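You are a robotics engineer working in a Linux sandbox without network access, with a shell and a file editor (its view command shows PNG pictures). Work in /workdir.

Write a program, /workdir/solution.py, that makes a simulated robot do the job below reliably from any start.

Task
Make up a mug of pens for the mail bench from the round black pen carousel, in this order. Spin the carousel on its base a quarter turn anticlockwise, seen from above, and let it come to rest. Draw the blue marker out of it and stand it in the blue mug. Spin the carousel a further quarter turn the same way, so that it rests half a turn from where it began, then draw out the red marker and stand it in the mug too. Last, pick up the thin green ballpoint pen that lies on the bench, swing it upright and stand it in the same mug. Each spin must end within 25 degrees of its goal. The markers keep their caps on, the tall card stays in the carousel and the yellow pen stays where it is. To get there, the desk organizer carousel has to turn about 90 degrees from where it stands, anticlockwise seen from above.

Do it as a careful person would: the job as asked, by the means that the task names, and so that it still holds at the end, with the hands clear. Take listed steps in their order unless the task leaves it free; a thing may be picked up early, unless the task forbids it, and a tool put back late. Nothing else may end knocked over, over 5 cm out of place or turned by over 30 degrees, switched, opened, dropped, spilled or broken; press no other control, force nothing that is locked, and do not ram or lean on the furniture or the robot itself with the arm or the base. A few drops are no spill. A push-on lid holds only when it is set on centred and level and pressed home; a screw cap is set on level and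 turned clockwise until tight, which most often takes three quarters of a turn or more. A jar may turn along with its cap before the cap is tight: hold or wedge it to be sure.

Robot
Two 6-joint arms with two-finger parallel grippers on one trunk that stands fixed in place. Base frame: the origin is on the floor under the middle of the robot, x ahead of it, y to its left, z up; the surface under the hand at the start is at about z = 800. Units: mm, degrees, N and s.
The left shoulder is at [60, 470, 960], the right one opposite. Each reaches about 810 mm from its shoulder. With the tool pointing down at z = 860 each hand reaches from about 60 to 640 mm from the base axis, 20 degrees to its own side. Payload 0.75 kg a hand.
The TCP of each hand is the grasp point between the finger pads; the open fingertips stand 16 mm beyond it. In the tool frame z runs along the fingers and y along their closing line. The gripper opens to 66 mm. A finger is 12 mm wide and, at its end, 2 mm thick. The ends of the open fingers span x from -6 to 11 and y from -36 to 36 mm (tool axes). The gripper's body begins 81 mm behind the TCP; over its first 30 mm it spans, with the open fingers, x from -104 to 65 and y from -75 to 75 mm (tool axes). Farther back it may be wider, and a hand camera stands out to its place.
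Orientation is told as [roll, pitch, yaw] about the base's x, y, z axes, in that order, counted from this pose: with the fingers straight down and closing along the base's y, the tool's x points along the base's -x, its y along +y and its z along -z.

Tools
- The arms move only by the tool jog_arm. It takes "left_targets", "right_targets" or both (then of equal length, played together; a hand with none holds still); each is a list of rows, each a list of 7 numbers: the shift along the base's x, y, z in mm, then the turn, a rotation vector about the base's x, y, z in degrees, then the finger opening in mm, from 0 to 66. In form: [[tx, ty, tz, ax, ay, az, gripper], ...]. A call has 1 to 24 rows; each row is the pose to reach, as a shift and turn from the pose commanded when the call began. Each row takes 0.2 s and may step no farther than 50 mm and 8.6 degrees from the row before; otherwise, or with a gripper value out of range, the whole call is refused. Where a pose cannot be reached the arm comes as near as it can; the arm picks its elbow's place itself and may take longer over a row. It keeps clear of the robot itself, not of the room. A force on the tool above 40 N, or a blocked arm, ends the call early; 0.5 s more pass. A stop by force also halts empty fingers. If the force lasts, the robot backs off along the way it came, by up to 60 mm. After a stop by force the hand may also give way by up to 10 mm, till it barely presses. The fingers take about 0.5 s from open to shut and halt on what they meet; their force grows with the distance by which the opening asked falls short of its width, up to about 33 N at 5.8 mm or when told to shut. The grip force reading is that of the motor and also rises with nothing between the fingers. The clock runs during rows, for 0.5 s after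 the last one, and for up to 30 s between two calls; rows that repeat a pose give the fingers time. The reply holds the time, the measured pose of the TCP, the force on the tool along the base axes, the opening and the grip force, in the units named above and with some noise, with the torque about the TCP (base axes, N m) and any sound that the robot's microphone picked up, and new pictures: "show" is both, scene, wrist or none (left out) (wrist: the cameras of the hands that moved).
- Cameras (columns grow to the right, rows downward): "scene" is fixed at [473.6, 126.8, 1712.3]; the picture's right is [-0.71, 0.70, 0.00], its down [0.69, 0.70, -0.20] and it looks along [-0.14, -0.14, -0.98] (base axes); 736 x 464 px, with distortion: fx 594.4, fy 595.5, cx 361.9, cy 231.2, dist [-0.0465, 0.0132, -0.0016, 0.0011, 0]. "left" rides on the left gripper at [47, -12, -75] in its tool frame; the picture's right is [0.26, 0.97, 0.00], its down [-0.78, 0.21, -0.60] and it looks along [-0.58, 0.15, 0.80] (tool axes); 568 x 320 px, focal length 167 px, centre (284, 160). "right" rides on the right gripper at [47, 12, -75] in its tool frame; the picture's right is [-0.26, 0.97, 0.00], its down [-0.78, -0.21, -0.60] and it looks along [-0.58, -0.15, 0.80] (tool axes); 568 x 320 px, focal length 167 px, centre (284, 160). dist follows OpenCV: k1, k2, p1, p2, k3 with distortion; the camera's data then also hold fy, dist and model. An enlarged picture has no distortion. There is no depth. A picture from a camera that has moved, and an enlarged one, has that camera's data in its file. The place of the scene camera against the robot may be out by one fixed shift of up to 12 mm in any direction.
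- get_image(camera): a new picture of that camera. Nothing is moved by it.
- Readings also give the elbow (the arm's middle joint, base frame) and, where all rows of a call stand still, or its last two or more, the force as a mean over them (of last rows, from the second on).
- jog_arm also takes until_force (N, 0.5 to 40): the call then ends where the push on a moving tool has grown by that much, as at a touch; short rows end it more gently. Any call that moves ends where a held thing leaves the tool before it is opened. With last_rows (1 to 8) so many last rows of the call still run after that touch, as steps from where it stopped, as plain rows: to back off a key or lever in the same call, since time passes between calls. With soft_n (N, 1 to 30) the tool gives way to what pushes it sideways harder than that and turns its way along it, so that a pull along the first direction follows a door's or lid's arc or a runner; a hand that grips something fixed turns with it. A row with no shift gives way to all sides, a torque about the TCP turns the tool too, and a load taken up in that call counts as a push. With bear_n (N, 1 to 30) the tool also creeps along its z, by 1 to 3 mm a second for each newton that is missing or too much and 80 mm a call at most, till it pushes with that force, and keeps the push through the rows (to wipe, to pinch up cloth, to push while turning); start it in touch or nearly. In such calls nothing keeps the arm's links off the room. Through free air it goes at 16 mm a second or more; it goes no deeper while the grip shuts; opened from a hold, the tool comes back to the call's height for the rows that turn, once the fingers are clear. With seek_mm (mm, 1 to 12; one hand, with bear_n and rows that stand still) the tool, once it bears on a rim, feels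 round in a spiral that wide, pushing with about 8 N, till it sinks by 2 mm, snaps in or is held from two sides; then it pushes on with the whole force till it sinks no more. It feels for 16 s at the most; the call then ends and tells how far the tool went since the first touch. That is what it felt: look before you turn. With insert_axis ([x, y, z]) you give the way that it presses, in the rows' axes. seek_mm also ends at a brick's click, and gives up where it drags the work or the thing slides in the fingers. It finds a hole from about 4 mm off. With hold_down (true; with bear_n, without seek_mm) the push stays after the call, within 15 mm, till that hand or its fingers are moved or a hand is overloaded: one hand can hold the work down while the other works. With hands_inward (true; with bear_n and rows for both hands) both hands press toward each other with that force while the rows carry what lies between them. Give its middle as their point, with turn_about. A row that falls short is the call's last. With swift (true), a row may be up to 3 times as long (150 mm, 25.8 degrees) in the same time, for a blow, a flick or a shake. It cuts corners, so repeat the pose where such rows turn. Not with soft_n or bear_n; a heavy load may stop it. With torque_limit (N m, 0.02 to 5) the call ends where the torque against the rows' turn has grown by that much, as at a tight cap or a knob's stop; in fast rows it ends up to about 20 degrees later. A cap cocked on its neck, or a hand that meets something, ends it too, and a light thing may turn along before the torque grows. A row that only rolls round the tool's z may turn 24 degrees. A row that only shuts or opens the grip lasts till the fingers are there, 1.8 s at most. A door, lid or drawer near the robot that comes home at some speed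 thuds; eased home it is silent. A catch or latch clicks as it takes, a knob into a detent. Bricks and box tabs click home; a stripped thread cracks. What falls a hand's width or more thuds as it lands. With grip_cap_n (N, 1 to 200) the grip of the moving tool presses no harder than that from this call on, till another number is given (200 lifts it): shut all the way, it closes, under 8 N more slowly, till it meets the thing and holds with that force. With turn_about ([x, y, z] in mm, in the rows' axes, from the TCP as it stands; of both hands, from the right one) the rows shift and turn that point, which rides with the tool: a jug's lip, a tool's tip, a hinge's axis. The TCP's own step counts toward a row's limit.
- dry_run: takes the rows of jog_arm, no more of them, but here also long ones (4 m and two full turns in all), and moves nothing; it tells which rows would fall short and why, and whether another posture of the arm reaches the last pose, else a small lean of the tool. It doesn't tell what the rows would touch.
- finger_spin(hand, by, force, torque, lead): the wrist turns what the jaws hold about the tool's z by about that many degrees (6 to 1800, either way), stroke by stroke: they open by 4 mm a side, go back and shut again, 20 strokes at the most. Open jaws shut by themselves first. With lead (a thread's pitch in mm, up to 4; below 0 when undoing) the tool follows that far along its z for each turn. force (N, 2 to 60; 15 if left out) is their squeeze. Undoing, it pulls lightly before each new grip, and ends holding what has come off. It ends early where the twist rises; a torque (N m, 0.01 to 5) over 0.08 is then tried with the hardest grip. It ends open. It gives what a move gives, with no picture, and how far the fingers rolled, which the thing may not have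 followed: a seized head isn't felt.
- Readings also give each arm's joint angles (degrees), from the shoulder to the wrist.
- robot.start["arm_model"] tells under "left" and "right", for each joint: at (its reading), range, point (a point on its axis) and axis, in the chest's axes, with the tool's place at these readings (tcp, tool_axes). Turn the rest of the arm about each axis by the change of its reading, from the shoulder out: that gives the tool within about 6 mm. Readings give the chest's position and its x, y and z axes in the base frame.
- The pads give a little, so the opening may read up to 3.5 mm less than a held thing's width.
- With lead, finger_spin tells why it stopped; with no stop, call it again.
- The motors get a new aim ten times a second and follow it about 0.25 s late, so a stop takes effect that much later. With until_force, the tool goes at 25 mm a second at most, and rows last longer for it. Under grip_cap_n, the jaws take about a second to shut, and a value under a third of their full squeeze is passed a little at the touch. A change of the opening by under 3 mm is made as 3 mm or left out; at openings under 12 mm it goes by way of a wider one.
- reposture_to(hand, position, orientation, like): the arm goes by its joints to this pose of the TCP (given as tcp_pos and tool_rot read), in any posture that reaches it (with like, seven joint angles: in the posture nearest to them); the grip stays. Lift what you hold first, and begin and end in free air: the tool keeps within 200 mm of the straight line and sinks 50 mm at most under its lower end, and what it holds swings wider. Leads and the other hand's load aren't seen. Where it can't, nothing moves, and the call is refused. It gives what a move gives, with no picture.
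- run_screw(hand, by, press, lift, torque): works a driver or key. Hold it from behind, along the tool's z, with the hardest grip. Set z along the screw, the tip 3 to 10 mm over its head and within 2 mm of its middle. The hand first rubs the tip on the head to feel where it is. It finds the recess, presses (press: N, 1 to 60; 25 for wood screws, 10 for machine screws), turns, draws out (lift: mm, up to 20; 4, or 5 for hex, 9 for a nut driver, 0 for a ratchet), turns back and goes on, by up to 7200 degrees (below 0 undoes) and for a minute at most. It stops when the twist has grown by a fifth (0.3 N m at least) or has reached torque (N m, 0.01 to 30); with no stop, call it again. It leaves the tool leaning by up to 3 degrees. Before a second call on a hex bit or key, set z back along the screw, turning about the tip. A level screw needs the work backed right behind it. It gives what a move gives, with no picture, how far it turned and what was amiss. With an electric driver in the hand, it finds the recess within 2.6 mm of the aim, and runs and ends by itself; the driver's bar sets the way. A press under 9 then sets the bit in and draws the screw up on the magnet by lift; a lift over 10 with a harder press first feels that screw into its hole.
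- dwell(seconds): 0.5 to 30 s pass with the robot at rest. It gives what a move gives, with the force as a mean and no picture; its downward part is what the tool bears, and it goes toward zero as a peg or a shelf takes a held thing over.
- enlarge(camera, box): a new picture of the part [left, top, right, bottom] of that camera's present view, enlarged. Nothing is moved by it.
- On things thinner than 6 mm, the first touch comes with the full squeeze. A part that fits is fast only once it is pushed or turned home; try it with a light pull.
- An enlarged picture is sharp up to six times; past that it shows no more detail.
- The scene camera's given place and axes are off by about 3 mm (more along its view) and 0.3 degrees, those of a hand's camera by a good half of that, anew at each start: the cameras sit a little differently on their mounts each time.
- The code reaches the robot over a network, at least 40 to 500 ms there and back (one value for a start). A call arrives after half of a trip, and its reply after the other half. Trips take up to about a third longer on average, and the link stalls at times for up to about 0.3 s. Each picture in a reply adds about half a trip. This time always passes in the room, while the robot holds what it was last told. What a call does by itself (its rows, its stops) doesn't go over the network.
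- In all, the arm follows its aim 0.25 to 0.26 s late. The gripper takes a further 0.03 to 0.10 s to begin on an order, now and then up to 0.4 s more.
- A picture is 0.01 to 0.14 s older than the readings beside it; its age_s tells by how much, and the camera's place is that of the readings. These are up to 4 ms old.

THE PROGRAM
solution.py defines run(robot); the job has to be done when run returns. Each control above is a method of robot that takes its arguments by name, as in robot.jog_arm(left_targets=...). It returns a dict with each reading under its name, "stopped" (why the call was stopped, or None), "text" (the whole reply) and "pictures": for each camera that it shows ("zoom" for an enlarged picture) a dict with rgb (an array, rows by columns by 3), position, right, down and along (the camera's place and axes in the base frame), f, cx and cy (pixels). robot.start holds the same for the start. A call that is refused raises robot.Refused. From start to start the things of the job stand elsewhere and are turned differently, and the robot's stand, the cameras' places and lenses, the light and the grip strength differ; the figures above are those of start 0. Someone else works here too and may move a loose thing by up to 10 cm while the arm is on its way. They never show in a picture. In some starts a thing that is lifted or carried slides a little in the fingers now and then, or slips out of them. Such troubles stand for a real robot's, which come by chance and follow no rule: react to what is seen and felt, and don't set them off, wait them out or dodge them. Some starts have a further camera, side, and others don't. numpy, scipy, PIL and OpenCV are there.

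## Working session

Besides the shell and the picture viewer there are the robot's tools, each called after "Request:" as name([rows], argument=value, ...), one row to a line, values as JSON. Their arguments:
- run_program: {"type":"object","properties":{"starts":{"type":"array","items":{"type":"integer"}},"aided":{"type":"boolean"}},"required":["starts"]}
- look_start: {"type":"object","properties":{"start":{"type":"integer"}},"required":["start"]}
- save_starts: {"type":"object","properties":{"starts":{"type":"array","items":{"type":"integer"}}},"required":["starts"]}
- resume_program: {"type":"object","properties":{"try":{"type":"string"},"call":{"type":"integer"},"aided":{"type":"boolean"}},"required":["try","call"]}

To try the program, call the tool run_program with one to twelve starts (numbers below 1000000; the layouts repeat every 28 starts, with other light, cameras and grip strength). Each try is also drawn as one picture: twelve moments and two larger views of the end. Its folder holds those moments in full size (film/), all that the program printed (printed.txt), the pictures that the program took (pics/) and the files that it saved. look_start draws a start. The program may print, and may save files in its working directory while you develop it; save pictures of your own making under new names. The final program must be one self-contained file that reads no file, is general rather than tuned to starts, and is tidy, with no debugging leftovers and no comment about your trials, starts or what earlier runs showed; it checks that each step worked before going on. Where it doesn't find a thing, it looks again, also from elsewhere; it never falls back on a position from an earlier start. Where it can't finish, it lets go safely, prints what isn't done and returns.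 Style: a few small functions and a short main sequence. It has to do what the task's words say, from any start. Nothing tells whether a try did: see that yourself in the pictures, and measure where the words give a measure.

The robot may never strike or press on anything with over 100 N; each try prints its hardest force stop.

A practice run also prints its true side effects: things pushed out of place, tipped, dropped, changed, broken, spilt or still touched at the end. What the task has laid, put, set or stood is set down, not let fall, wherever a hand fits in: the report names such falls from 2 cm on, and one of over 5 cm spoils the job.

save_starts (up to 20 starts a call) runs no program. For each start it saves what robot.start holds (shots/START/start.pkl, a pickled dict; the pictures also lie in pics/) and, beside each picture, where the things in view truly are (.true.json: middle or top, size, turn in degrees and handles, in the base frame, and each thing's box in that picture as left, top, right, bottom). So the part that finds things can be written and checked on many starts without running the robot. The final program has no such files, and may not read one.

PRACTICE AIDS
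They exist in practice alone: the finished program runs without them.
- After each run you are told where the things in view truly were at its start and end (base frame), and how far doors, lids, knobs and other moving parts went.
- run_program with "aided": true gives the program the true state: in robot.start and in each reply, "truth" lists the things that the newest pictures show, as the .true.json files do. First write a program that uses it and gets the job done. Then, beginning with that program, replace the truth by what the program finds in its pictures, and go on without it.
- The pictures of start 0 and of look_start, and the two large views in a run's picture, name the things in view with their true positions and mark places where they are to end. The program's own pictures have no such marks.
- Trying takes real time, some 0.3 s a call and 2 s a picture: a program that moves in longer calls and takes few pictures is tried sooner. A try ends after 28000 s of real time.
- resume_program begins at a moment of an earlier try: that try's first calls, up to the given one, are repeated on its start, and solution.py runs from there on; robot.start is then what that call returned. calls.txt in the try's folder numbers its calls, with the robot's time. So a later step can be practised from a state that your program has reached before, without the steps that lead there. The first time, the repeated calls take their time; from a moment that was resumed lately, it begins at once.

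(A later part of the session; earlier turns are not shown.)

```bash
cd /workdir; cat my/core_a.py
```

```text
"""Make up a mug of pens from the pen carousel.

The right hand spins the carousel and lends its camera, the left hand carries the pens.
Things are found by fitting their outlines to the colours in the pictures.
Lengths are in mm and angles in degrees, in the robot's base frame.
"""
from collections import namedtuple

import cv2
import numpy as np
from scipy.spatial.transform import Rotation

RNG = np.random.default_rng(0)
UP = np.array([0.0, 0.0, 1.0])
BENCH = 800.0

# A shape is a stack of coloured bands, measured from its top. A band with a lid has a top face of its colour.
Band = namedtuple("Band", "colour start end radius lid")
Shape = namedtuple("Shape", "name length radius bands taper", defaults=[0])
BLUE = Shape("blue marker", 200, 8.5, (Band("blue", 0, 50, 9.5, True), Band("blue", 53, 130, 8.5, False)))
RED = Shape("red marker", 200, 8.5, (Band("red", 0, 50, 9.5, True), Band("red", 53, 130, 8.5, False)))
GREEN = Shape("green pen", 140, 5, (Band("green", 7.5, 132.5, 4.4, True),))  # either end may be the top
MUG = Shape("mug", 95, 39, (Band("not wood", 0, 90, 39, True),), 0.03)  # as seen from above
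MUG_WALL = Shape("mug", 95, 39, (Band("blue", 1, 91, 38.5, False),), 0.04)  # as seen from the side
BASE = Shape("carousel", 20, 165, (Band("not wood", 0, 3, 164, True),))
MUG_FLOOR, MUG_RIM, MUG_FLOOR_RADIUS, MUG_BORE = BENCH + 7, BENCH + MUG.length, 32.0, 35.0

# The carousel in its own frame, whose x axis runs from the card's cup to the fin between the markers' cups.
Cup = namedtuple("Cup", "x y rim")
PLATE, CUP_HALF = BENCH + 26, 40.0
CARD_CUP = Cup(-60, 0, BENCH + 254)
CUPS = {BLUE: Cup(45, 75, BENCH + 176), RED: Cup(45, -75, BENCH + 196)}
SEATS = {BLUE: (60, 90, PLATE), RED: (30, -90, PLATE)}

DOWN = np.diag([-1.0, 1.0, -1.0])
SHOULDERS = {"left": np.array([60.0, 470.0, 960.0]), "right": np.array([60.0, -470.0, 960.0])}
PARKED = {"left": ((260, 480, 1130), 0, 20), "right": ((260, -400, 1100), 10, 20)}  # place, azimuth, tilt
LOOKOUTS = (((230, -60, 1080), 60, 25), ((230, -200, 1080), 40, 25), ((230, 40, 1080), 45, 25))
OPEN, FINGERTIP = 66, 16  # the widest gap; how far the fingertips stand beyond the TCP
LIMB, WRIST, REACH = 303, 200, 570  # upper arm and forearm; wrist to TCP; shoulder to wrist at most


class Setback(Exception):
    """A step went wrong and may be tried again."""


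# ---------------------------------------------------------------- geometry

def unit(v):
    return v / np.maximum(np.linalg.norm(v, axis=-1, keepdims=True), 1e-9)


def dot(a, b):
    return np.sum(a * b, axis=-1)


def level(azimuth):
    """Level unit vectors at these azimuths."""
    a = np.radians(azimuth)
    return np.stack([np.cos(a), np.sin(a), np.zeros_like(a)], -1)


def azimuth_of(v):
    return np.degrees(np.arctan2(v[..., 1], v[..., 0]))


def wrap(angle):
    return (angle + 180) % 360 - 180


def turn(angle):
    """Rotation matrices about the vertical."""
    return Rotation.from_rotvec(np.multiply.outer(angle, UP), degrees=True).as_matrix()


class Rod(namedtuple("Rod", "shape foot up")):
    """A round thing, or an array of guesses at one: the middle of its foot and its axis."""

    def point(self, below_top):
        return self.foot + (self.shape.length - below_top) * self.up

    def moved(self, axes, shift):
        return Rod(self.shape, self.foot @ axes.T + shift, self.up @ axes.T)

    def end_for_end(self):
        """The same thing, with its top counted as its foot."""
        length = self.shape.length
        bands = [band._replace(start=length - band.end, end=length - band.start) for band in self.shape.bands]
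        return Rod(self.shape._replace(bands=tuple(bands)), self.point(0), -self.up)


def evolve(score, guesses, rounds=30, keep=40):
    """The best parameters that differential evolution finds from these guesses, and their score."""
    scores = np.concatenate([score(part) for part in np.array_split(guesses, 1 + len(guesses) // 1000)])
    for _ in range(rounds):
        best = np.argsort(-scores)[:keep]
        guesses, scores = guesses[best], scores[best]
        a, b, c = RNG.integers(len(best), size=(3, 6 * keep))
        children = guesses[a] + RNG.uniform(0.1, 1.0, (len(a), 1)) * (guesses[b] - guesses[c])
        guesses, scores = np.r_[guesses, children], np.r_[scores, score(children)]
    return guesses[scores.argmax()], scores.max()


# ---------------------------------------------------------------- seeing

def colour_maps(rgb):
    """For each colour of interest, how surely each pixel has it (0 to 1)."""
    def ramp(value, low, high):
        return np.clip((value - low) / (high - low), 0, 1)

    r, g, b = np.log(cv2.GaussianBlur(rgb.astype(np.float32), (0, 0), 0.7) + 6).transpose(2, 0, 1)
    not_wood = ramp(b - r, -0.55, -0.3)
    bright = ramp(g - float(np.percentile(g, 85)), -0.8, -0.4)
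    blue = ramp(b - r, 0.0, 0.4) * ramp(b - g, 0.03, 0.18)
    return {"blue": blue,
            "red": ramp(r + b - 2 * g, 0.15, 0.55) * ramp(r - g, 0.3, 0.6),
            "green": ramp(g - r, -0.1, 0.2) * ramp(g - b, 0.05, 0.25),
            "not wood": not_wood,
            "black": not_wood * (1 - bright) * (1 - blue),
            "card": np.maximum(not_wood * bright, blue)}


class View:
    """An undistorted picture with its camera."""

    def __init__(self, picture):
        self.eye = np.array(picture["position"], float)
        self.axes = np.array([picture["right"], picture["down"], picture["along"]], float)
        self.focal, self.centre = picture["f"], np.array([picture["cx"], picture["cy"]])
        self.size = np.array(picture["rgb"].shape[1::-1])
        self.maps = colour_maps(picture["rgb"])

    def corrected(self, axes, shift):
        """Move the camera by a rigid motion."""
        self.eye, self.axes = axes @ self.eye + shift, self.axes @ axes.T
        return self

    def pixels(self, points):
        seen = (points - self.eye) @ self.axes.T
        return self.centre + self.focal * seen[..., :2] / np.maximum(seen[..., 2:], 1.0)

    def colour_at(self, colour, pixels):
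        grid = np.clip(pixels - 0.5, -9, 9999).astype(np.float32).reshape(len(pixels), -1, 2)
        values = cv2.remap(self.maps[colour], grid, None, cv2.INTER_LINEAR, None, cv2.BORDER_REPLICATE)
        return values.reshape(pixels.shape[:-1])


def outline(rods, band, eye):
    """For each rod, a closed line of points round what the eye sees of a band."""
    to_eye = eye - rods.point(band.start)
    height = dot(to_eye, rods.up)[:, None]
    across = to_eye - height * rods.up + 1e-6
    edge = np.arccos(np.minimum(band.radius / np.linalg.norm(across, axis=1, keepdims=True), 1))
    arc, side = np.linspace(-1, 1, 11), np.linspace(0, 1, 12)[1:-1]
    upper = np.where(band.lid & (height > 0), -np.pi - (np.pi - edge) * arc, edge * arc)
    angle = np.hstack([upper, edge + 0 * side, -edge * arc, -edge + 0 * side])[..., None]
    below = band.start + (band.end - band.start) * np.r_[0 * arc, side, 1 + 0 * arc, 1 - side]
    front, up = unit(across)[:, None], rods.up[:, None]
    outward = np.cos(angle) * front + np.sin(angle) * np.cross(up, front)
    return (rods.foot[:, None] + (rods.shape.length - below)[:, None] * up
            + (band.radius - rods.shape.taper * below)[:, None] * outward)


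def likeness(view, rods):
    """How well each rod's outline parts its colours from what lies around them (1 at best)."""
    scale = view.focal / np.median(np.linalg.norm(rods.foot - view.eye, axis=1))
    total = length = 0
    for band in rods.shape.bands:
        line = view.pixels(outline(rods, band, view.eye))
        step = np.roll(line, -1, 1) - np.roll(line, 1, 1)
        shown = np.all((line > 2) & (line < view.size - 2), -1)
        weight = np.minimum(np.linalg.norm(step, axis=-1), view.size[1] / 4)
        inward = unit(step[..., ::-1] * [-1, 1])
        for offset in np.geomspace(1, max(0.5 * scale * min(band.radius, 25), 2), 3):
            contrast = (view.colour_at(band.colour, line + offset * inward)
                        - view.colour_at(band.colour, line - offset * inward))
            total, length = total + dot(contrast, weight * shown), length + weight.sum(1)
    return total / length


def fit(views, guesses, trust=0.004):
    """The rod that fits the views best, within the spread of the guesses, and its likeness."""
    start = np.c_[guesses.foot, 100 * guesses.up]
    mean, firmness = start.mean(0), np.linalg.pinv(np.cov(start.T), 1e-8)

    def seen(p):
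        return np.mean([likeness(view, Rod(guesses.shape, p[:, :3], unit(p[:, 3:]))) for view in views], 0)

    best, _ = evolve(lambda p: seen(p) - trust * dot((p - mean) @ firmness, p - mean), start)
    return Rod(guesses.shape, best[:3], unit(best[3:])), seen(best[None])[0]


def on_wood(shape):
    """The shape of a pen on the bench, where its pale parts show too."""
    tip = min(min(band.start, shape.length - band.end) for band in shape.bands)
    whole = Band("not wood", tip, shape.length - tip, shape.bands[-1].radius, True)
    return shape._replace(bands=(*shape.bands, whole))


def upper_part(shape, start, end):
    """The part of a shape between two distances from its top."""
    bands = [band._replace(start=max(band.start, start), end=min(band.end, end)) for band in shape.bands]
    return shape._replace(bands=tuple(band for band in bands if band.start < band.end))


def slid_to_end(view, rod):
    """A lying rod, slid along its axis so that its first band starts where the view shows that colour to start."""
    band, along = rod.shape.bands[0], np.arange(-70.0, 90.0)
    across = np.outer(np.linspace(-1, 1, 7), band.radius * np.cross(UP, rod.up))
    coloured = view.colour_at(band.colour, view.pixels(rod.point(along[:, None, None]) + across)).max(1)
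    start = along[np.cumsum(coloured - 0.5).argmin()] + 0.5
    return rod._replace(foot=rod.foot + (band.start - start) * rod.up)


def guesses_near(rod, shift, tilt, count=3000):
    """Guesses that shift a rod's top and tilt its axis by about this much."""
    up = unit(rod.up + np.radians(tilt) * RNG.normal(size=(count, 3)))
    return Rod(rod.shape, rod.point(0) + shift * RNG.normal(size=(count, 3)) - rod.shape.length * up, up)


def guesses_about(rod, shift, sight=np.zeros(3), count=3000):
    """Guesses that slide and turn a rod on the bench, and move it along a line of sight."""
    up = turn(RNG.normal(0, 4, count)) @ rod.up
    middle = rod.point(rod.shape.length / 2) + RNG.normal(0, shift, (count, 3)) * (1, 1, 0)
    return Rod(rod.shape, middle + RNG.normal(size=(count, 1)) * sight - rod.shape.length / 2 * up, up)


def guesses_standing(shape, low, high, count=4000):
    """Guesses at an upright thing anywhere on a patch of the bench."""
    return Rod(shape, RNG.uniform([*low, BENCH], [*high, BENCH], (count, 3)), np.tile(UP, (count, 1)))


def guesses_lying(shape, view, low, high):
    """Guesses at a pen lying anywhere on a patch of the bench, along which the view shows its colour."""
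    height = BENCH + shape.radius
    up = level(RNG.uniform(0, 360, (16, 30000)))
    foot = RNG.uniform([*low, height], [*high, height], up.shape) - shape.length / 2 * up
    rods = Rod(shape, foot, up)
    hits = sum(view.colour_at(shape.bands[0].colour, view.pixels(rods.point(s))) for s in (10, 40, 70, 95, 120))
    best = np.argsort(-hits.ravel())[:4000]
    return Rod(on_wood(shape), foot.reshape(-1, 3)[best], up.reshape(-1, 3)[best])


def guesses_leaning(shape, floor, rim, radius, count=6000):
    """Guesses at a pen that stands in a cup, upright or leaning."""
    low, high = radius * np.sqrt(RNG.uniform(size=(2, count, 1))) * level(RNG.uniform(0, 360, (2, count)))
    return Rod(shape, floor + low, unit(high - low + (rim - floor[2]) * UP))


def carousel_angle(view, markers, pivot, angles):
    """The angle, out of these, that best fits the carousel's card, its cups and the caps of the markers in it."""
    axes = turn(angles)

    def share(colour, points):
        return view.colour_at(colour, view.pixels(np.array(points) @ axes.transpose(0, 2, 1) + pivot)).mean(1)

    def card(ys):
        return [(-22 + 0.16 * z, y, CARD_CUP.rim + z) for z in range(10, 115, 8) for y in ys]

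    rims = [(cup.x + 34 * u, cup.y + 34 * v, cup.rim - z) for cup in (CARD_CUP, *CUPS.values())
            for u in (-1, 0, 1) for v in (-1, 0, 1) if u or v for z in (4, 20)]
    score = share("black", rims) + share("card", card((-31, -15, 0, 15, 31))) - 0.5 * share("card", card((-42, 42)))
    for shape in markers:
        x, y, z = SEATS[shape]
        cap = [(x + u, y + v, z + shape.length - w) for u in (-6, 0, 6) for v in (-6, 0, 6) for w in (2, 10, 20)]
        score = score + share(shape.bands[0].colour, cap)
    return angles[score.argmax()]
```

```bash
cd /workdir; cat my/core_b.py
```

```text
# ---------------------------------------------------------------- the robot

def tool_axes(azimuth, tilt):
    """The tool's axes when its fingers are tilted from straight down toward an azimuth."""
    return Rotation.from_euler("ZY", [azimuth, -tilt], degrees=True).as_matrix() @ DOWN


def pose_at(place, azimuth, tilt):
    return np.array(place, float), tool_axes(azimuth, tilt)


class Hand:
    """One arm. Moves start from the measured pose, so that the sag of the joints does not add up."""

    def __init__(self, robot, readings, side):
        self.robot, self.readings, self.side, self.gap = robot, readings, side, OPEN

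    def pose(self):
        axes = Rotation.from_euler("xyz", self.readings[self.side + "_tool_rot"], degrees=True).as_matrix() @ DOWN
        return np.array(self.readings[self.side + "_tcp_pos"], float), axes

    def is_at(self, place):
        return np.linalg.norm(self.pose()[0] - place) < 20

    def holds(self, shape):
        return self.gap == 0 and shape.radius < self.readings[self.side + "_finger_gap"] < 3 * shape.radius

    def swing(self, place, axes, shares):
        """The rotations at these shares of the way to a new pose, the way round that the wrist can go; and the angle."""
        ahead = azimuth_of(np.array([self.pose()[0], place]) - SHOULDERS[self.side])
        first, last = ends = Rotation.from_matrix([self.pose()[1] @ DOWN, axes @ DOWN]).as_euler("ZXY", degrees=True)
        ends[:, 0] = wrap(ends[:, 0] - ahead) + ahead
        turns = Rotation.from_euler("ZXY", first + np.outer(shares, last - first), degrees=True)
        return turns, np.abs(last - first).sum()

    def jog(self, rows, **options):
        rows = [[float(value) for value in (*row, self.gap)] for row in rows]
        self.readings.update(self.robot.jog_arm(**{self.side + "_targets": rows}, show="none", **options))
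        if self.readings["stopped"]:
            raise Setback(self.readings["stopped"])

    def move(self, place, axes, step=40):
        """Go along a straight line, by at most step a row."""
        shift = place - self.pose()[0]
        count = int(np.ceil(max(np.linalg.norm(shift) / step, self.swing(place, axes, 0)[1] / 8, 1)))
        shares = np.linspace(0, 1, count + 1)
        turns, _ = self.swing(place, axes, shares)
        for i in range(0, count, 23):
            rows = np.c_[np.outer(shares - shares[i], shift), (turns * turns[i].inv()).as_rotvec(degrees=True)]
            rows = rows[i + 1:i + 24]
            self.jog([*rows, rows[-1]])

    def settle(self, place, axes, step=40, within=2.5):
        """Move, and make up for what the soft joints fall short."""
        for _ in range(4):
            self.move(place, axes, step)
            reached, reached_axes = self.pose()
            miss = max(np.linalg.norm(reached - place), 100 * Rotation.from_matrix(reached_axes @ axes.T).magnitude())
            if miss < within:
                return
        if miss > within + 15:
            raise Setback(f"the {self.side} hand cannot get to {np.round(place)}")

    def shift(self, by, step=40):
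        place, axes = self.pose()
        self.move(place + by, axes, step)

    def touch(self, way):
        """Creep this way until the hand, or what it holds, bears lightly on something."""
        self.jog(np.zeros((24, 6)), bear_n=3, insert_axis=[float(value) for value in way])

    def set_gap(self, gap):
        if gap != self.gap:
            self.gap = gap
            self.jog(np.zeros((5, 6)))

    def stand_at(self, place, azimuth, tilt):
        if not self.is_at(place):
            self.settle(*pose_at(place, azimuth, tilt), within=20)

    def park(self):
        self.stand_at(*PARKED[self.side])


class Camera:
    """A camera that stands fixed, or rides on a hand."""

    def __init__(self, robot, name, hand=None):
        self.robot, self.name, self.fixed = robot, name, hand is None
        self.mount = hand.pose if hand else lambda: (np.zeros(3), np.eye(3))
        place, axes = self.mount()
        self.lens = View(robot.start["pictures"][name]).corrected(axes.T, -place @ axes)

    def look(self, rods=(), margin=40):
        """A new view: of these rods and a margin round them, or else of everything."""
        low, high = np.zeros(2), self.lens.size
        if rods:
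            place, axes = self.mount()
            points = [rod.point(s) + (margin + rod.shape.radius) * way
                      for rod in rods for s in (0, rod.shape.length) for way in (*np.eye(3), *-np.eye(3))]
            pixels = self.lens.pixels((np.array(points) - place) @ axes)
            low, high = np.clip(pixels.min(0), 0, high - 60), np.clip(pixels.max(0), 60, high)
        box = [int(value) for value in (*low, *high)]
        return View(self.robot.enlarge(camera=self.name, box=box)["pictures"]["zoom"])


class Job:
    """The robot, and what it knows of the bench."""

    def __init__(self, robot):
        readings = dict(robot.start)
        self.setbacks = (Setback, robot.Refused)
        self.left, self.right = Hand(robot, readings, "left"), Hand(robot, readings, "right")
        self.left_eye, self.right_eye = Camera(robot, "left", self.left), Camera(robot, "right", self.right)
        self.fixed_eyes = [Camera(robot, name) for name in ("scene", "side") if name in robot.start["pictures"]]
        self.pivot = self.angle = self.first_angle = self.carousel_eye = self.mug = None
        self.mug_seen = {}    # by the right hand's post: where the mug's mouth appeared from there
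        self.taken = {}       # by name: the shapes of the pens taken so far, with the gripped end as top
        self.in_mug = {}      # by name: the rod as last seen
        self.held = None      # the rod in the left hand, in the tool's frame
        self.taken_at = None  # the pose in which it was gripped


# ---------------------------------------------------------------- planning

def hand_points(gap):
    """Points on the fingers, the gripper's body and what stands out from it, in the tool's frame."""
    fingers = [(x, side * (gap / 2 + y), FINGERTIP - back) for back in range(0, 81, 10) for side in (-1, 1)
               for y in (0, min(42, 2 + 0.6 * back)) for x in (-6 - 0.12 * back, 11 + 0.1 * back)]
    wide = max(55, gap / 2 + 42)
    boxes = [((-30, -wide, -125), (35, wide, -72)), ((-104, -22, -130), (-55, 22, -81)),
             ((30, -25, -105), (65, 25, -72)), ((-32, -32, -230), (32, 32, -130))]
    grid = np.stack(np.meshgrid((0, 0.5, 1), (0, 0.25, 0.5, 0.75, 1), (0, 0.5, 1)), -1).reshape(-1, 3)
    return np.vstack([fingers] + [low + grid * np.subtract(high, low) for low, high in boxes])


def distance_to_box(points, middle, half):
    beyond = np.abs(points - middle) - half
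    return np.linalg.norm(np.maximum(beyond, 0), axis=-1) + np.minimum(beyond.max(-1), 0)


def distance_to_drum(points, middle, radius, top):
    return np.maximum(np.linalg.norm((points - middle)[..., :2], axis=-1) - radius, points[..., 2] - top)


def distance_to_rod(points, rod):
    along = np.clip(dot(points - rod.foot, rod.up), rod.shape.radius, rod.shape.length - rod.shape.radius)
    return np.linalg.norm(points - rod.foot - along[..., None] * rod.up, axis=-1) - rod.shape.radius


def distances(job, points):
    """For each thing on the bench, how far these points are from it."""
    local = (points - job.pivot) @ turn(job.angle)
    for cup in (CARD_CUP, *CUPS.values()):
        half = np.array([CUP_HALF, CUP_HALF, cup.rim - BENCH])
        yield distance_to_box(local, (cup.x, cup.y, BENCH), half - 10) - 10  # with rounded corners
    slopes = local @ np.array([[0.55, 0.95], [0, 0], [0.84, 0.31]]) - (890, 384)
    yield np.maximum(distance_to_box(local, (65, 0, BENCH), (70, 27, 246)), slopes.max(-1))  # the fin
    yield distance_to_box(local, (-13, 0, BENCH), (11, 35, 372))  # the card
    yield distance_to_drum(points, job.pivot, BASE.radius, PLATE)
    yield distance_to_drum(points, job.mug.foot, MUG.radius, MUG_RIM)
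    yield distance_to_drum(points, job.mug.foot, MUG.radius + 30, MUG_RIM - 15).clip(0) + 5  # wherever its handle is
    for rod in job.in_mug.values():
        yield distance_to_rod(points, rod)


def lack(value, wanted):
    return np.maximum(wanted - value, 0) ** 2


def strain(place, axes):
    """The cost of left-hand poses that stretch the arm out, or straighten, overbend or wind up its wrist."""
    to_wrist = place - WRIST * axes[..., 2] - SHOULDERS["left"]
    reach, way = np.linalg.norm(to_wrist, axis=-1, keepdims=True), unit(to_wrist)
    elbow = to_wrist / 2 + np.sqrt(np.maximum(LIMB ** 2 - reach ** 2 / 4, 0)) * unit(UP - way[..., 2:] * way)
    bend = np.degrees(np.arccos(np.clip(dot(unit(to_wrist - elbow), axes[..., 2]), -1, 1)))
    wound = np.abs(wrap(azimuth_of(axes[..., 1]) - 90 - azimuth_of(way)))
    return lack(REACH, reach[..., 0]) + lack(bend, 22) + lack(110, bend) + lack(150, wound)


def hand_cost(job, place, axes, gap, shifts):
    """The cost of left-hand poses, each taken with all these shifts: strain, and nearness to things."""
    places = [place + shift for shift in shifts]
    points = np.hstack([at[:, None] + hand_points(gap) @ axes.transpose(0, 2, 1) for at in places])
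    return (sum(lack(distance.min(1), 22) for distance in distances(job, points))
            + np.max([strain(at, axes) for at in places], 0))


def plan_route(job, place, axes):
    """The pose by way of which the left hand, and what it holds, gets to this pose with most room and least strain."""
    start = job.left.pose()[0]
    low, high = sorted((start[2], place[2]))
    vias = RNG.uniform((200, 0, low, 0), (480, 480, max(high, 1180), 1), (150, 4))  # place, share of the turn
    shares = np.linspace(0, 1, 8)[1:, None, None] ** 1.5
    path = np.concatenate([end + shares * (vias - end) for end in (np.r_[start, 0], np.r_[place, 1])]).reshape(-1, 4)
    turns = job.left.swing(place, axes, path[:, 3])[0].as_matrix() @ DOWN
    carried = [job.held.point(s) for s in np.linspace(0, job.held.shape.length, 9)] if job.held else []
    points = path[:, None, :3] + np.vstack([hand_points(job.left.gap)[::3], *carried]) @ turns.transpose(0, 2, 1)
    cost = sum(lack(distance.min(1), 50) for distance in (*distances(job, points), points[..., 2] - BENCH))
    cost = (cost + 4 * strain(path[:, :3], turns)).reshape(-1, len(vias)).sum(0)
    best = vias[np.argmin(cost + sum(np.linalg.norm(vias[:, :3] - end, axis=1) for end in (start, place)))]
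    return best[:3], job.left.swing(place, axes, best[3])[0].as_matrix()[0] @ DOWN


def pose_holding(held, rod, facing):
    """The tool's pose that makes the held rod coincide with this one, the fingers coming in along facing."""
    def frame(up, towards):
        front = unit(towards - dot(towards, up)[..., None] * up)
        return np.stack([front, np.cross(up, front), up + 0 * front], -1)

    axes = frame(rod.up, facing) @ frame(held.up, UP).swapaxes(-1, -2)
    return rod.foot - (axes @ held.foot[..., None])[..., 0], axes


def grip_on(shape, angle, below_top, beyond_tcp=0.0):
    """A rod in the tool's frame, pinched below its top, with this angle between the fingers and its lower part."""
    up = -np.stack([np.sin(np.radians(angle)), 0 * angle, np.cos(np.radians(angle))], -1)
    return Rod(shape, np.multiply.outer(beyond_tcp, UP) - (shape.length - below_top) * up, up)


def plan_draw(job, rod, rim):
    """The grip and the fingers' way in for drawing a marker out of a cup."""
    azimuth, angle = np.stack(np.meshgrid(np.arange(-110.0, 31, 5), np.arange(50.0, 76, 5))).reshape(2, -1)
    below_top = np.clip(rod.point(0)[2] - rim - 21, 9, 20)
    place, axes = pose_holding(grip_on(rod.shape, angle, below_top), rod, level(azimuth))
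    cost = hand_cost(job, place, axes, 46, (0, -70 * axes[..., 2], (rim + 35 - PLATE) * UP))
    best = np.argmin(cost + 0.5 * (angle - 60) ** 2)
    return grip_on(rod.shape, angle[best], below_top), level(azimuth[best])


def plan_pick(job, rod):
    """The pen with the end to grip as its top, the grip, and how far askew the fingers close in to spare the wrist.

    That end is the freer one, or by choice a marker's cap.
    """
    angle = np.arange(56.0, 90, 3)
    beyond_tcp = (FINGERTIP + 1 - rod.shape.radius) / np.sin(np.radians(angle))
    plans = []
    for end, extra in ((rod, 0), (rod.end_for_end(), 300 * (rod.shape in CUPS))):
        for skew in (0, -8, 8, -16, 16):
            place, axes = pose_holding(grip_on(end.shape, angle, 26, beyond_tcp).moved(turn(skew), 0), end, -UP)
            back = -70 * axes[..., 2]
            cost = hand_cost(job, place, axes, 36, (0, back, back + 60 * UP)) + 0.5 * (angle - 65) ** 2 + skew ** 2
            best = cost.argmin()
            plans.append((cost[best] + extra, end, grip_on(end.shape, angle[best], 26, beyond_tcp[best]), skew))
    return min(plans, key=lambda plan: plan[0])[1:]


def way_into_mug(mug, rod):
    """The stations of a rod's foot: over the mug's mouth, inside it, over its spot, and just short of the floor."""
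    entry = (rod.foot + mug.foot) / 2 * (1, 1, 0) + MUG_RIM * UP
    return entry + 28 * UP, entry - 12 * UP, rod.foot + 55 * UP, rod.foot + 15 * UP


def plan_stand(job):
    """Where the held rod is to stand in the mug, and the fingers' way in.

    A marker slides to a steep lean once it is let go, so it is set down leaning away from the hand and the carousel.
    """
    shape, mug = job.held.shape, job.mug

    def unpack(p):
        foot = mug.foot * (1, 1, 0) + np.c_[p[:, :2], np.full(len(p), MUG_FLOOR + 5)]
        return Rod(shape, foot, unit(np.c_[p[:, 2:4], np.full(len(p), 100)])), level(p[:, 4])

    def score(p):
        rods, facing = unpack(p)
        over, *stations = way_into_mug(mug, rods)
        cost = hand_cost(job, *pose_holding(job.held, rods, facing), 32, (0, over - rods.foot)) + 0.02 * p[:, 4] ** 2
        line = rods.up[:, None] * np.linspace(0, shape.length, 21)[:, None]
        for other in job.in_mug.values():
            gaps = [distance_to_rod(foot[:, None] + line, other).min(1) for foot in stations]
            cost += 4 * lack(np.min(gaps, 0) - shape.radius, 9)
        for height, bore in ((0, MUG_FLOOR_RADIUS), (MUG.length - 10, MUG_BORE)):
            off_middle = (rods.foot + rods.up * height / rods.up[:, 2:] - mug.foot)[:, :2]
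            cost += 4 * lack(bore - shape.radius - np.linalg.norm(off_middle, axis=1), 9)
        if shape is not GREEN:
            lean = rods.up * (1, 1, 0)
            cost += 0.3 * lack(100 * dot(lean, facing), 28) + 0.1 * lack(30, abs(wrap(azimuth_of(lean) - p[:, 4])))
            cost += lack(distance_to_drum(mug.foot + 85 * unit(lean), job.pivot, 150, PLATE), 35)
        return -cost

    guesses = RNG.uniform((-22, -22, -40, -40, -80), (22, 22, 40, 40, 40), (600, 5))  # foot, lean in %, azimuth
    rods, facing = unpack(evolve(score, guesses, rounds=14, keep=25)[0][None])
    return Rod(shape, rods.foot[0], rods.up[0]), facing[0]


# ---------------------------------------------------------------- finding things

def eyes(job):
    """The fixed cameras, then the right hand's from several places."""
    yield from job.fixed_eyes
    for lookout in LOOKOUTS:
        job.right.stand_at(*lookout)
        yield job.right_eye


def find(job, name, guesses_for, needed):
    """Search the bench with one camera after another. Returns the thing and the camera that shows it."""
    for eye in eyes(job):
        view = eye.look()
        rough, _ = fit([view], guesses_for(eye, view))
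        view = eye.look([rough])
        # A hand's camera is poorly aimed, so the distance that the bench gives for a thing is open to doubt.
        rod, score = fit([view], guesses_about(rough, 8, (0 if eye.fixed else 0.1) * (rough.foot - view.eye)))
        if score > needed:
            return rod._replace(foot=np.r_[rod.foot[:2], rough.foot[2]]), eye
    raise Setback(f"the {name} is not to be seen")


def view_of_carousel(job):
    """A view of the carousel, and the markers that have not been taken out of it."""
    view = job.carousel_eye.look([Rod(BASE._replace(length=330), job.pivot + BENCH * UP, UP)], margin=10)
    return view, [shape for shape in CUPS if shape.name not in job.taken]


def find_carousel(job):
    base, job.carousel_eye = find(job, BASE.name, lambda *_: guesses_standing(BASE, (380, -250), (720, 200)), 0.18)
    job.pivot = base.foot * (1, 1, 0)
    job.angle = carousel_angle(*view_of_carousel(job), job.pivot, np.arange(-90.0, 270.0))
    if job.first_angle is None:
        job.first_angle = job.angle


def watch_carousel(job, expected):
    """With the right hand at the carousel: check that it stands where it stood, and tell its angle."""
    if not job.carousel_eye.fixed:
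        return expected
    view, markers = view_of_carousel(job)
    base, _ = fit([view], guesses_standing(BASE, job.pivot[:2] - 100, job.pivot[:2] + 100, 1500))
    if np.linalg.norm((base.foot - job.pivot)[:2]) > 25:
        raise Setback("the carousel is not where it was")
    return carousel_angle(view, markers, job.pivot, expected + np.arange(-35.0, 36.0))


def find_in_cup(job, shape):
    """A marker in its cup, or None."""
    find_carousel(job)
    cup, axes = CUPS[shape], turn(job.angle)
    seated = Rod(shape, job.pivot + axes @ SEATS[shape], UP)
    guesses = guesses_leaning(upper_part(shape, 0, 50), job.pivot + axes @ (cup.x, cup.y, PLATE), cup.rim, 30)
    for eye in job.fixed_eyes:
        rod, score = fit([eye.look([seated], margin=60)], guesses)
        if score > 0.3:
            return seated if np.linalg.norm(rod.point(0) - seated.point(0)) < 20 else rod._replace(shape=shape)
    return None if shape.name in job.taken else seated


def find_on_bench(job, shape):
    rod, _ = find(job, shape.name, lambda _, view: guesses_lying(shape, view, (200, -200), (620, 480)), 0.45)
    return rod._replace(shape=shape)


def find_mug(job):
    """Find the mug; what stands in it goes along. Returns the camera that shows it."""
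    def guesses(eye, _):
        return guesses_standing(MUG if eye.fixed else MUG_WALL, (230, -50), (640, 520))

    mug, eye = find(job, MUG.name, guesses, 0.45)
    job.in_mug = {name: rod.moved(np.eye(3), mug.foot - job.mug.foot) for name, rod in job.in_mug.items()}
    job.mug, job.mug_seen = mug._replace(shape=MUG_WALL), {}
    return eye


def view_of_mug(job, post, rod):
    """A view of the mug and a rod from one of the right hand's posts, aligned by how the mug appears."""
    mug = job.mug
    place, tilt = {"front": ((130, min(mug.foot[1] - 130, 180), 970), 55),
                   "side": ((job.pivot[0] - 280, mug.foot[1] - 260, 1030), 40)}[post]
    job.right.stand_at(place, azimuth_of(mug.foot - place) + 10, tilt)
    view = job.right_eye.look([mug, rod], margin=30)
    seen, score = fit([view], guesses_near(mug, 25, 3))
    if score < 0.45 or np.linalg.norm(seen.point(0) - job.mug_seen.setdefault(post, seen.point(0))) > 25:
        raise Setback("the mug is not where it was")
    rays = [unit(one.point(0) - view.eye) for one in (mug, seen)]
    axes = Rotation.align_vectors([rays[0], UP], [rays[1], seen.up], [100, 1])[0].as_matrix()
    return view.corrected(axes, mug.point(0) - axes @ seen.point(0))


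def views_of_mug(job, rod):
    """Views from both posts, which together give depth."""
    return [view_of_mug(job, post, rod) for post in ("front", "side")]


def survey_mug(job):
    """Find the mug, and see which of the pens that have been let go stand in it, and how."""
    eye = find_mug(job)
    room = Rod(MUG._replace(length=190, radius=60), job.mug.foot, UP)
    views = ([eye.look([room])] if eye.fixed else []) + views_of_mug(job, room)
    floor = job.mug.foot * (1, 1, 0) + MUG_FLOOR * UP
    for shape in job.taken.values():
        if not (job.held and job.held.shape == shape):
            above_rim = upper_part(shape, 0, shape.length - MUG.length)
            rod, score = fit(views, guesses_leaning(above_rim, floor, MUG_RIM, MUG_BORE - shape.radius))
            if score > 0.22:
                job.in_mug[shape.name] = rod._replace(shape=shape)


def aim(job, rod, doubt):
    """A rod on the bench or in a cup as the left hand's camera sees it, which leaves out the errors of the arm."""
    view = job.left_eye.look([rod])
    if rod.up[2] < 0.5:
        seen, score = fit([view], guesses_about(rod._replace(shape=upper_part(on_wood(rod.shape), 0, 70)), doubt))
        seen = slid_to_end(view, seen)
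    else:
        above_rim = upper_part(rod.shape, 0, max(rod.point(0)[2] - CUPS[rod.shape].rim, 15))
        seen, score = fit([view], guesses_near(rod._replace(shape=above_rim), doubt, 2))
    if score < 0.35:
        raise Setback(f"the {rod.shape.name} is not where it was")
    return seen._replace(shape=rod.shape)


def sight_held_rod(job, shift, tilt):
    """Measure the held rod against the mug. Returns its foot; job.held then includes the errors of the arm."""
    place, axes = job.left.pose()
    expected = job.held.moved(axes, place)
    clear_of_fingers = upper_part(expected.shape, expected.shape.length + dot(job.held.foot, job.held.up) + 12, 999)
    guesses = guesses_near(expected._replace(shape=clear_of_fingers), shift, tilt, 8000)
    seen, score = fit(views_of_mug(job, expected), guesses)
    if score < 0.35 or not job.left.holds(seen.shape):
        raise Setback(f"the {seen.shape.name} is not to be seen over the mug")
    job.held = seen._replace(shape=expected.shape).moved(axes.T, -place @ axes)
    return seen.foot


# ---------------------------------------------------------------- spinning the carousel

def push_pose(job, angle, clear=0):
    """The pose in which the right hand's shut fingers touch the back of the card's cup at this carousel angle.

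    Where the cup is far away the hand lies flatter, and at last it points more along the arm.
    """
    for stretch in range(0, 45, 2):
        azimuth, tilt = 10 + 0.3 * angle + max(stretch - 34, 0), 45 + min(stretch, 34)
        wedge = 2 + 27 * np.tan(np.radians(np.clip(azimuth - angle + 31, 0, 50)))  # the fingers widen toward the hand
        tip = job.pivot + turn(angle) @ (CARD_CUP.x - 6, CUP_HALF + wedge + clear, CARD_CUP.rim - 32)
        axes = tool_axes(azimuth, tilt)
        if np.linalg.norm(tip - (WRIST + FINGERTIP) * axes[:, 2] - SHOULDERS["right"]) < REACH - 5:
            break
    return tip - FINGERTIP * axes[:, 2], axes


def push_round(job, start, goal):
    """Push the carousel slowly round to the goal, see near the end how much is left, and draw the hand out."""
    def sweep(first, last):
        for angle in np.linspace(first, last, int(abs(last - first) / 15) + 2)[1:]:
            job.right.move(*push_pose(job, angle), step=5)

    job.right.set_gap(0)
    place, axes = push_pose(job, start, clear=25)
    job.right.settle(place - 90 * unit(axes[:, 2] * (1, 1, 0)), axes, within=8)
    watch_carousel(job, start)
    try:
        job.right.settle(place, axes, step=15, within=8)
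        job.right.move(*push_pose(job, start), step=5)
        nearly = max(goal - 20, start)
        sweep(start, nearly)
        sweep(nearly, nearly + goal - watch_carousel(job, nearly))
    finally:
        job.right.shift(-90 * unit(job.right.pose()[1][:, 2] * (1, 1, 0)) + 20 * UP, step=15)


def spin(job, turned):
    """True if the carousel rests this far round from where it began; else a try at getting it there."""
    find_carousel(job)
    left = job.first_angle + turned - job.angle
    if left > 14:
        push_round(job, job.angle, job.angle + left)
    elif left < -22:
        raise Setback("the carousel has turned too far")
    return left <= 14


# ---------------------------------------------------------------- moving the pens

def travel(job, place, axes, within=10):
    """Take the left hand a long way, with the right hand out of its path."""
    job.right.park()
    job.left.move(*plan_route(job, place, axes), step=30 if job.held else 40)
    job.left.settle(place, axes, step=25, within=within)


def withdraw(job):
    """Lift the left hand clear, with what it still holds, and park both hands."""
    hand = job.left
    if job.held and not hand.holds(job.held.shape):
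        job.held = None
    if not hand.is_at(PARKED["left"][0]):
        place, axes = hand.pose()
        rod = job.held and job.held.moved(axes, place)
        rise = 1035 - rod.foot[2] if rod and rod.up[2] > 0.7 else min(1090 - place[2], 110)
        hand.shift(max(rise, 0) * UP, step=20)
        if job.mug:
            travel(job, *pose_at(*PARKED["left"]), within=20)
    hand.park()
    job.right.park()
    job.right.set_gap(OPEN)


def close_in(job, rod, held, facing):
    """Bring the open fingers near a rod, aiming anew on the way. Returns the pose for the grip."""
    place, axes = pose_holding(held, rod, facing)
    travel(job, place - 70 * axes[:, 2], axes)
    for _ in range(4):
        before, rod = rod, aim(job, rod, 18)
        place, axes = pose_holding(held, rod, facing)
        if np.linalg.norm(rod.point(0) - before.point(0)) < 20:
            break
        job.left.settle(place - 70 * axes[:, 2], axes, step=20, within=5)
    job.left.settle(place - 24 * axes[:, 2] + 3 * UP, axes, step=15)
    return pose_holding(held, aim(job, rod, 5), facing)


def grasp(job, held):
    job.left.set_gap(0)
    if not job.left.holds(held.shape):
        let_go(job, held.shape)
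        raise Setback(f"the fingers missed the {held.shape.name}")
    job.held, job.taken_at, job.taken[held.shape.name] = held, job.left.pose(), held.shape


def let_go(job, shape):
    job.held = None
    job.left.set_gap(2 * shape.radius + 14)
    job.left.shift(-60 * job.left.pose()[1][:, 2], step=12)


def draw_marker(job, rod):
    """Pinch a marker's cap and lift the marker straight out of its cup."""
    rim = CUPS[rod.shape].rim
    held, facing = plan_draw(job, rod, rim)
    job.left.set_gap(46)
    job.left.settle(*close_in(job, rod, held, facing), step=8)
    grasp(job, held)
    place, axes = job.left.pose()
    job.left.settle(place + (rim + 35 - PLATE) * UP, axes, step=15, within=8)


def pick_pen(job, rod):
    """Pinch a pen that lies on the bench near one end, and lift it."""
    rod, held, skew = plan_pick(job, rod)
    job.left.set_gap(36)
    place, axes = close_in(job, rod, held.moved(turn(skew), 0), -UP)
    job.left.settle(place + 11 * UP, axes, step=8)
    job.left.touch(-UP)
    grasp(job, held)
    job.left.shift(80 * UP, step=10)


def stand_in_mug(job):
    """Carry the held rod over the mug, line its foot up by sight, lower it to the floor and let go."""
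    goal, facing = plan_stand(job)
    over, *stations = way_into_mug(job.mug, goal)

    def pose_for(foot):
        return pose_holding(job.held, goal._replace(foot=foot), facing)

    travel(job, *pose_for(over + 90 * UP))
    sight_held_rod(job, 16, 9)
    for near_enough in (6, 8, 10, 12):
        job.left.settle(*pose_for(over), step=12)
        if np.linalg.norm((sight_held_rod(job, 7, 3) - over)[:2]) < near_enough:
            break
    else:
        raise Setback(f"the {goal.shape.name} does not line up with the mug")
    for foot in stations:
        job.left.settle(*pose_for(foot), step=8, within=3)
    job.left.touch(-UP)
    let_go(job, goal.shape)


def transfer(job, shape):
    """True if the pen stands in the mug; else a try at getting it there from wherever it is now."""
    survey_mug(job)
    if shape.name in job.in_mug:
        return True
    if not job.held:
        job.right.park()
        marker = shape in CUPS and find_in_cup(job, shape)
        if marker:
            draw_marker(job, marker)
        else:
            pick_pen(job, find_on_bench(job, shape))
    stand_in_mug(job)
    return False


def put_back(job, _):
    """True if the left hand is empty; else a try at setting its pen down where it was taken from."""
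    if not job.held:
        return True
    place, axes = job.taken_at
    travel(job, place + (205 if place[2] > MUG_RIM else 80) * UP, axes, within=3)
    job.left.settle(place + 15 * UP, axes, step=10)
    job.left.touch(-UP)
    let_go(job, job.held.shape)
    return False


# ---------------------------------------------------------------- the job

STEPS = (("spin the carousel a quarter turn", spin, 90),
         ("stand the blue marker in the mug", transfer, BLUE),
         ("spin the carousel on to half a turn", spin, 180),
         ("stand the red marker in the mug", transfer, RED),
         ("stand the green pen in the mug", transfer, GREEN),
         ("see that the carousel still rests at half a turn", spin, 180))


def insist(job, what, step, goal):
    """Repeat a step, each time from parked hands, until it sees its goal reached. True if it does."""
    for _ in range(7):
        try:
            withdraw(job)
            if step(job, goal):
                return True
        except job.setbacks as setback:
            print(f"Setback while trying to {what}: {setback}")
    return False


def run(robot):
    job = Job(robot)
    for done, step in enumerate(STEPS):
        if not insist(job, *step):
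            insist(job, "let go safely", put_back, None)
            print("Not done:", "; ".join(what for what, _, _ in STEPS[done:]))
            return
    print("Done: the carousel is half a turn round, and both markers and the green pen stand in the mug.")
```

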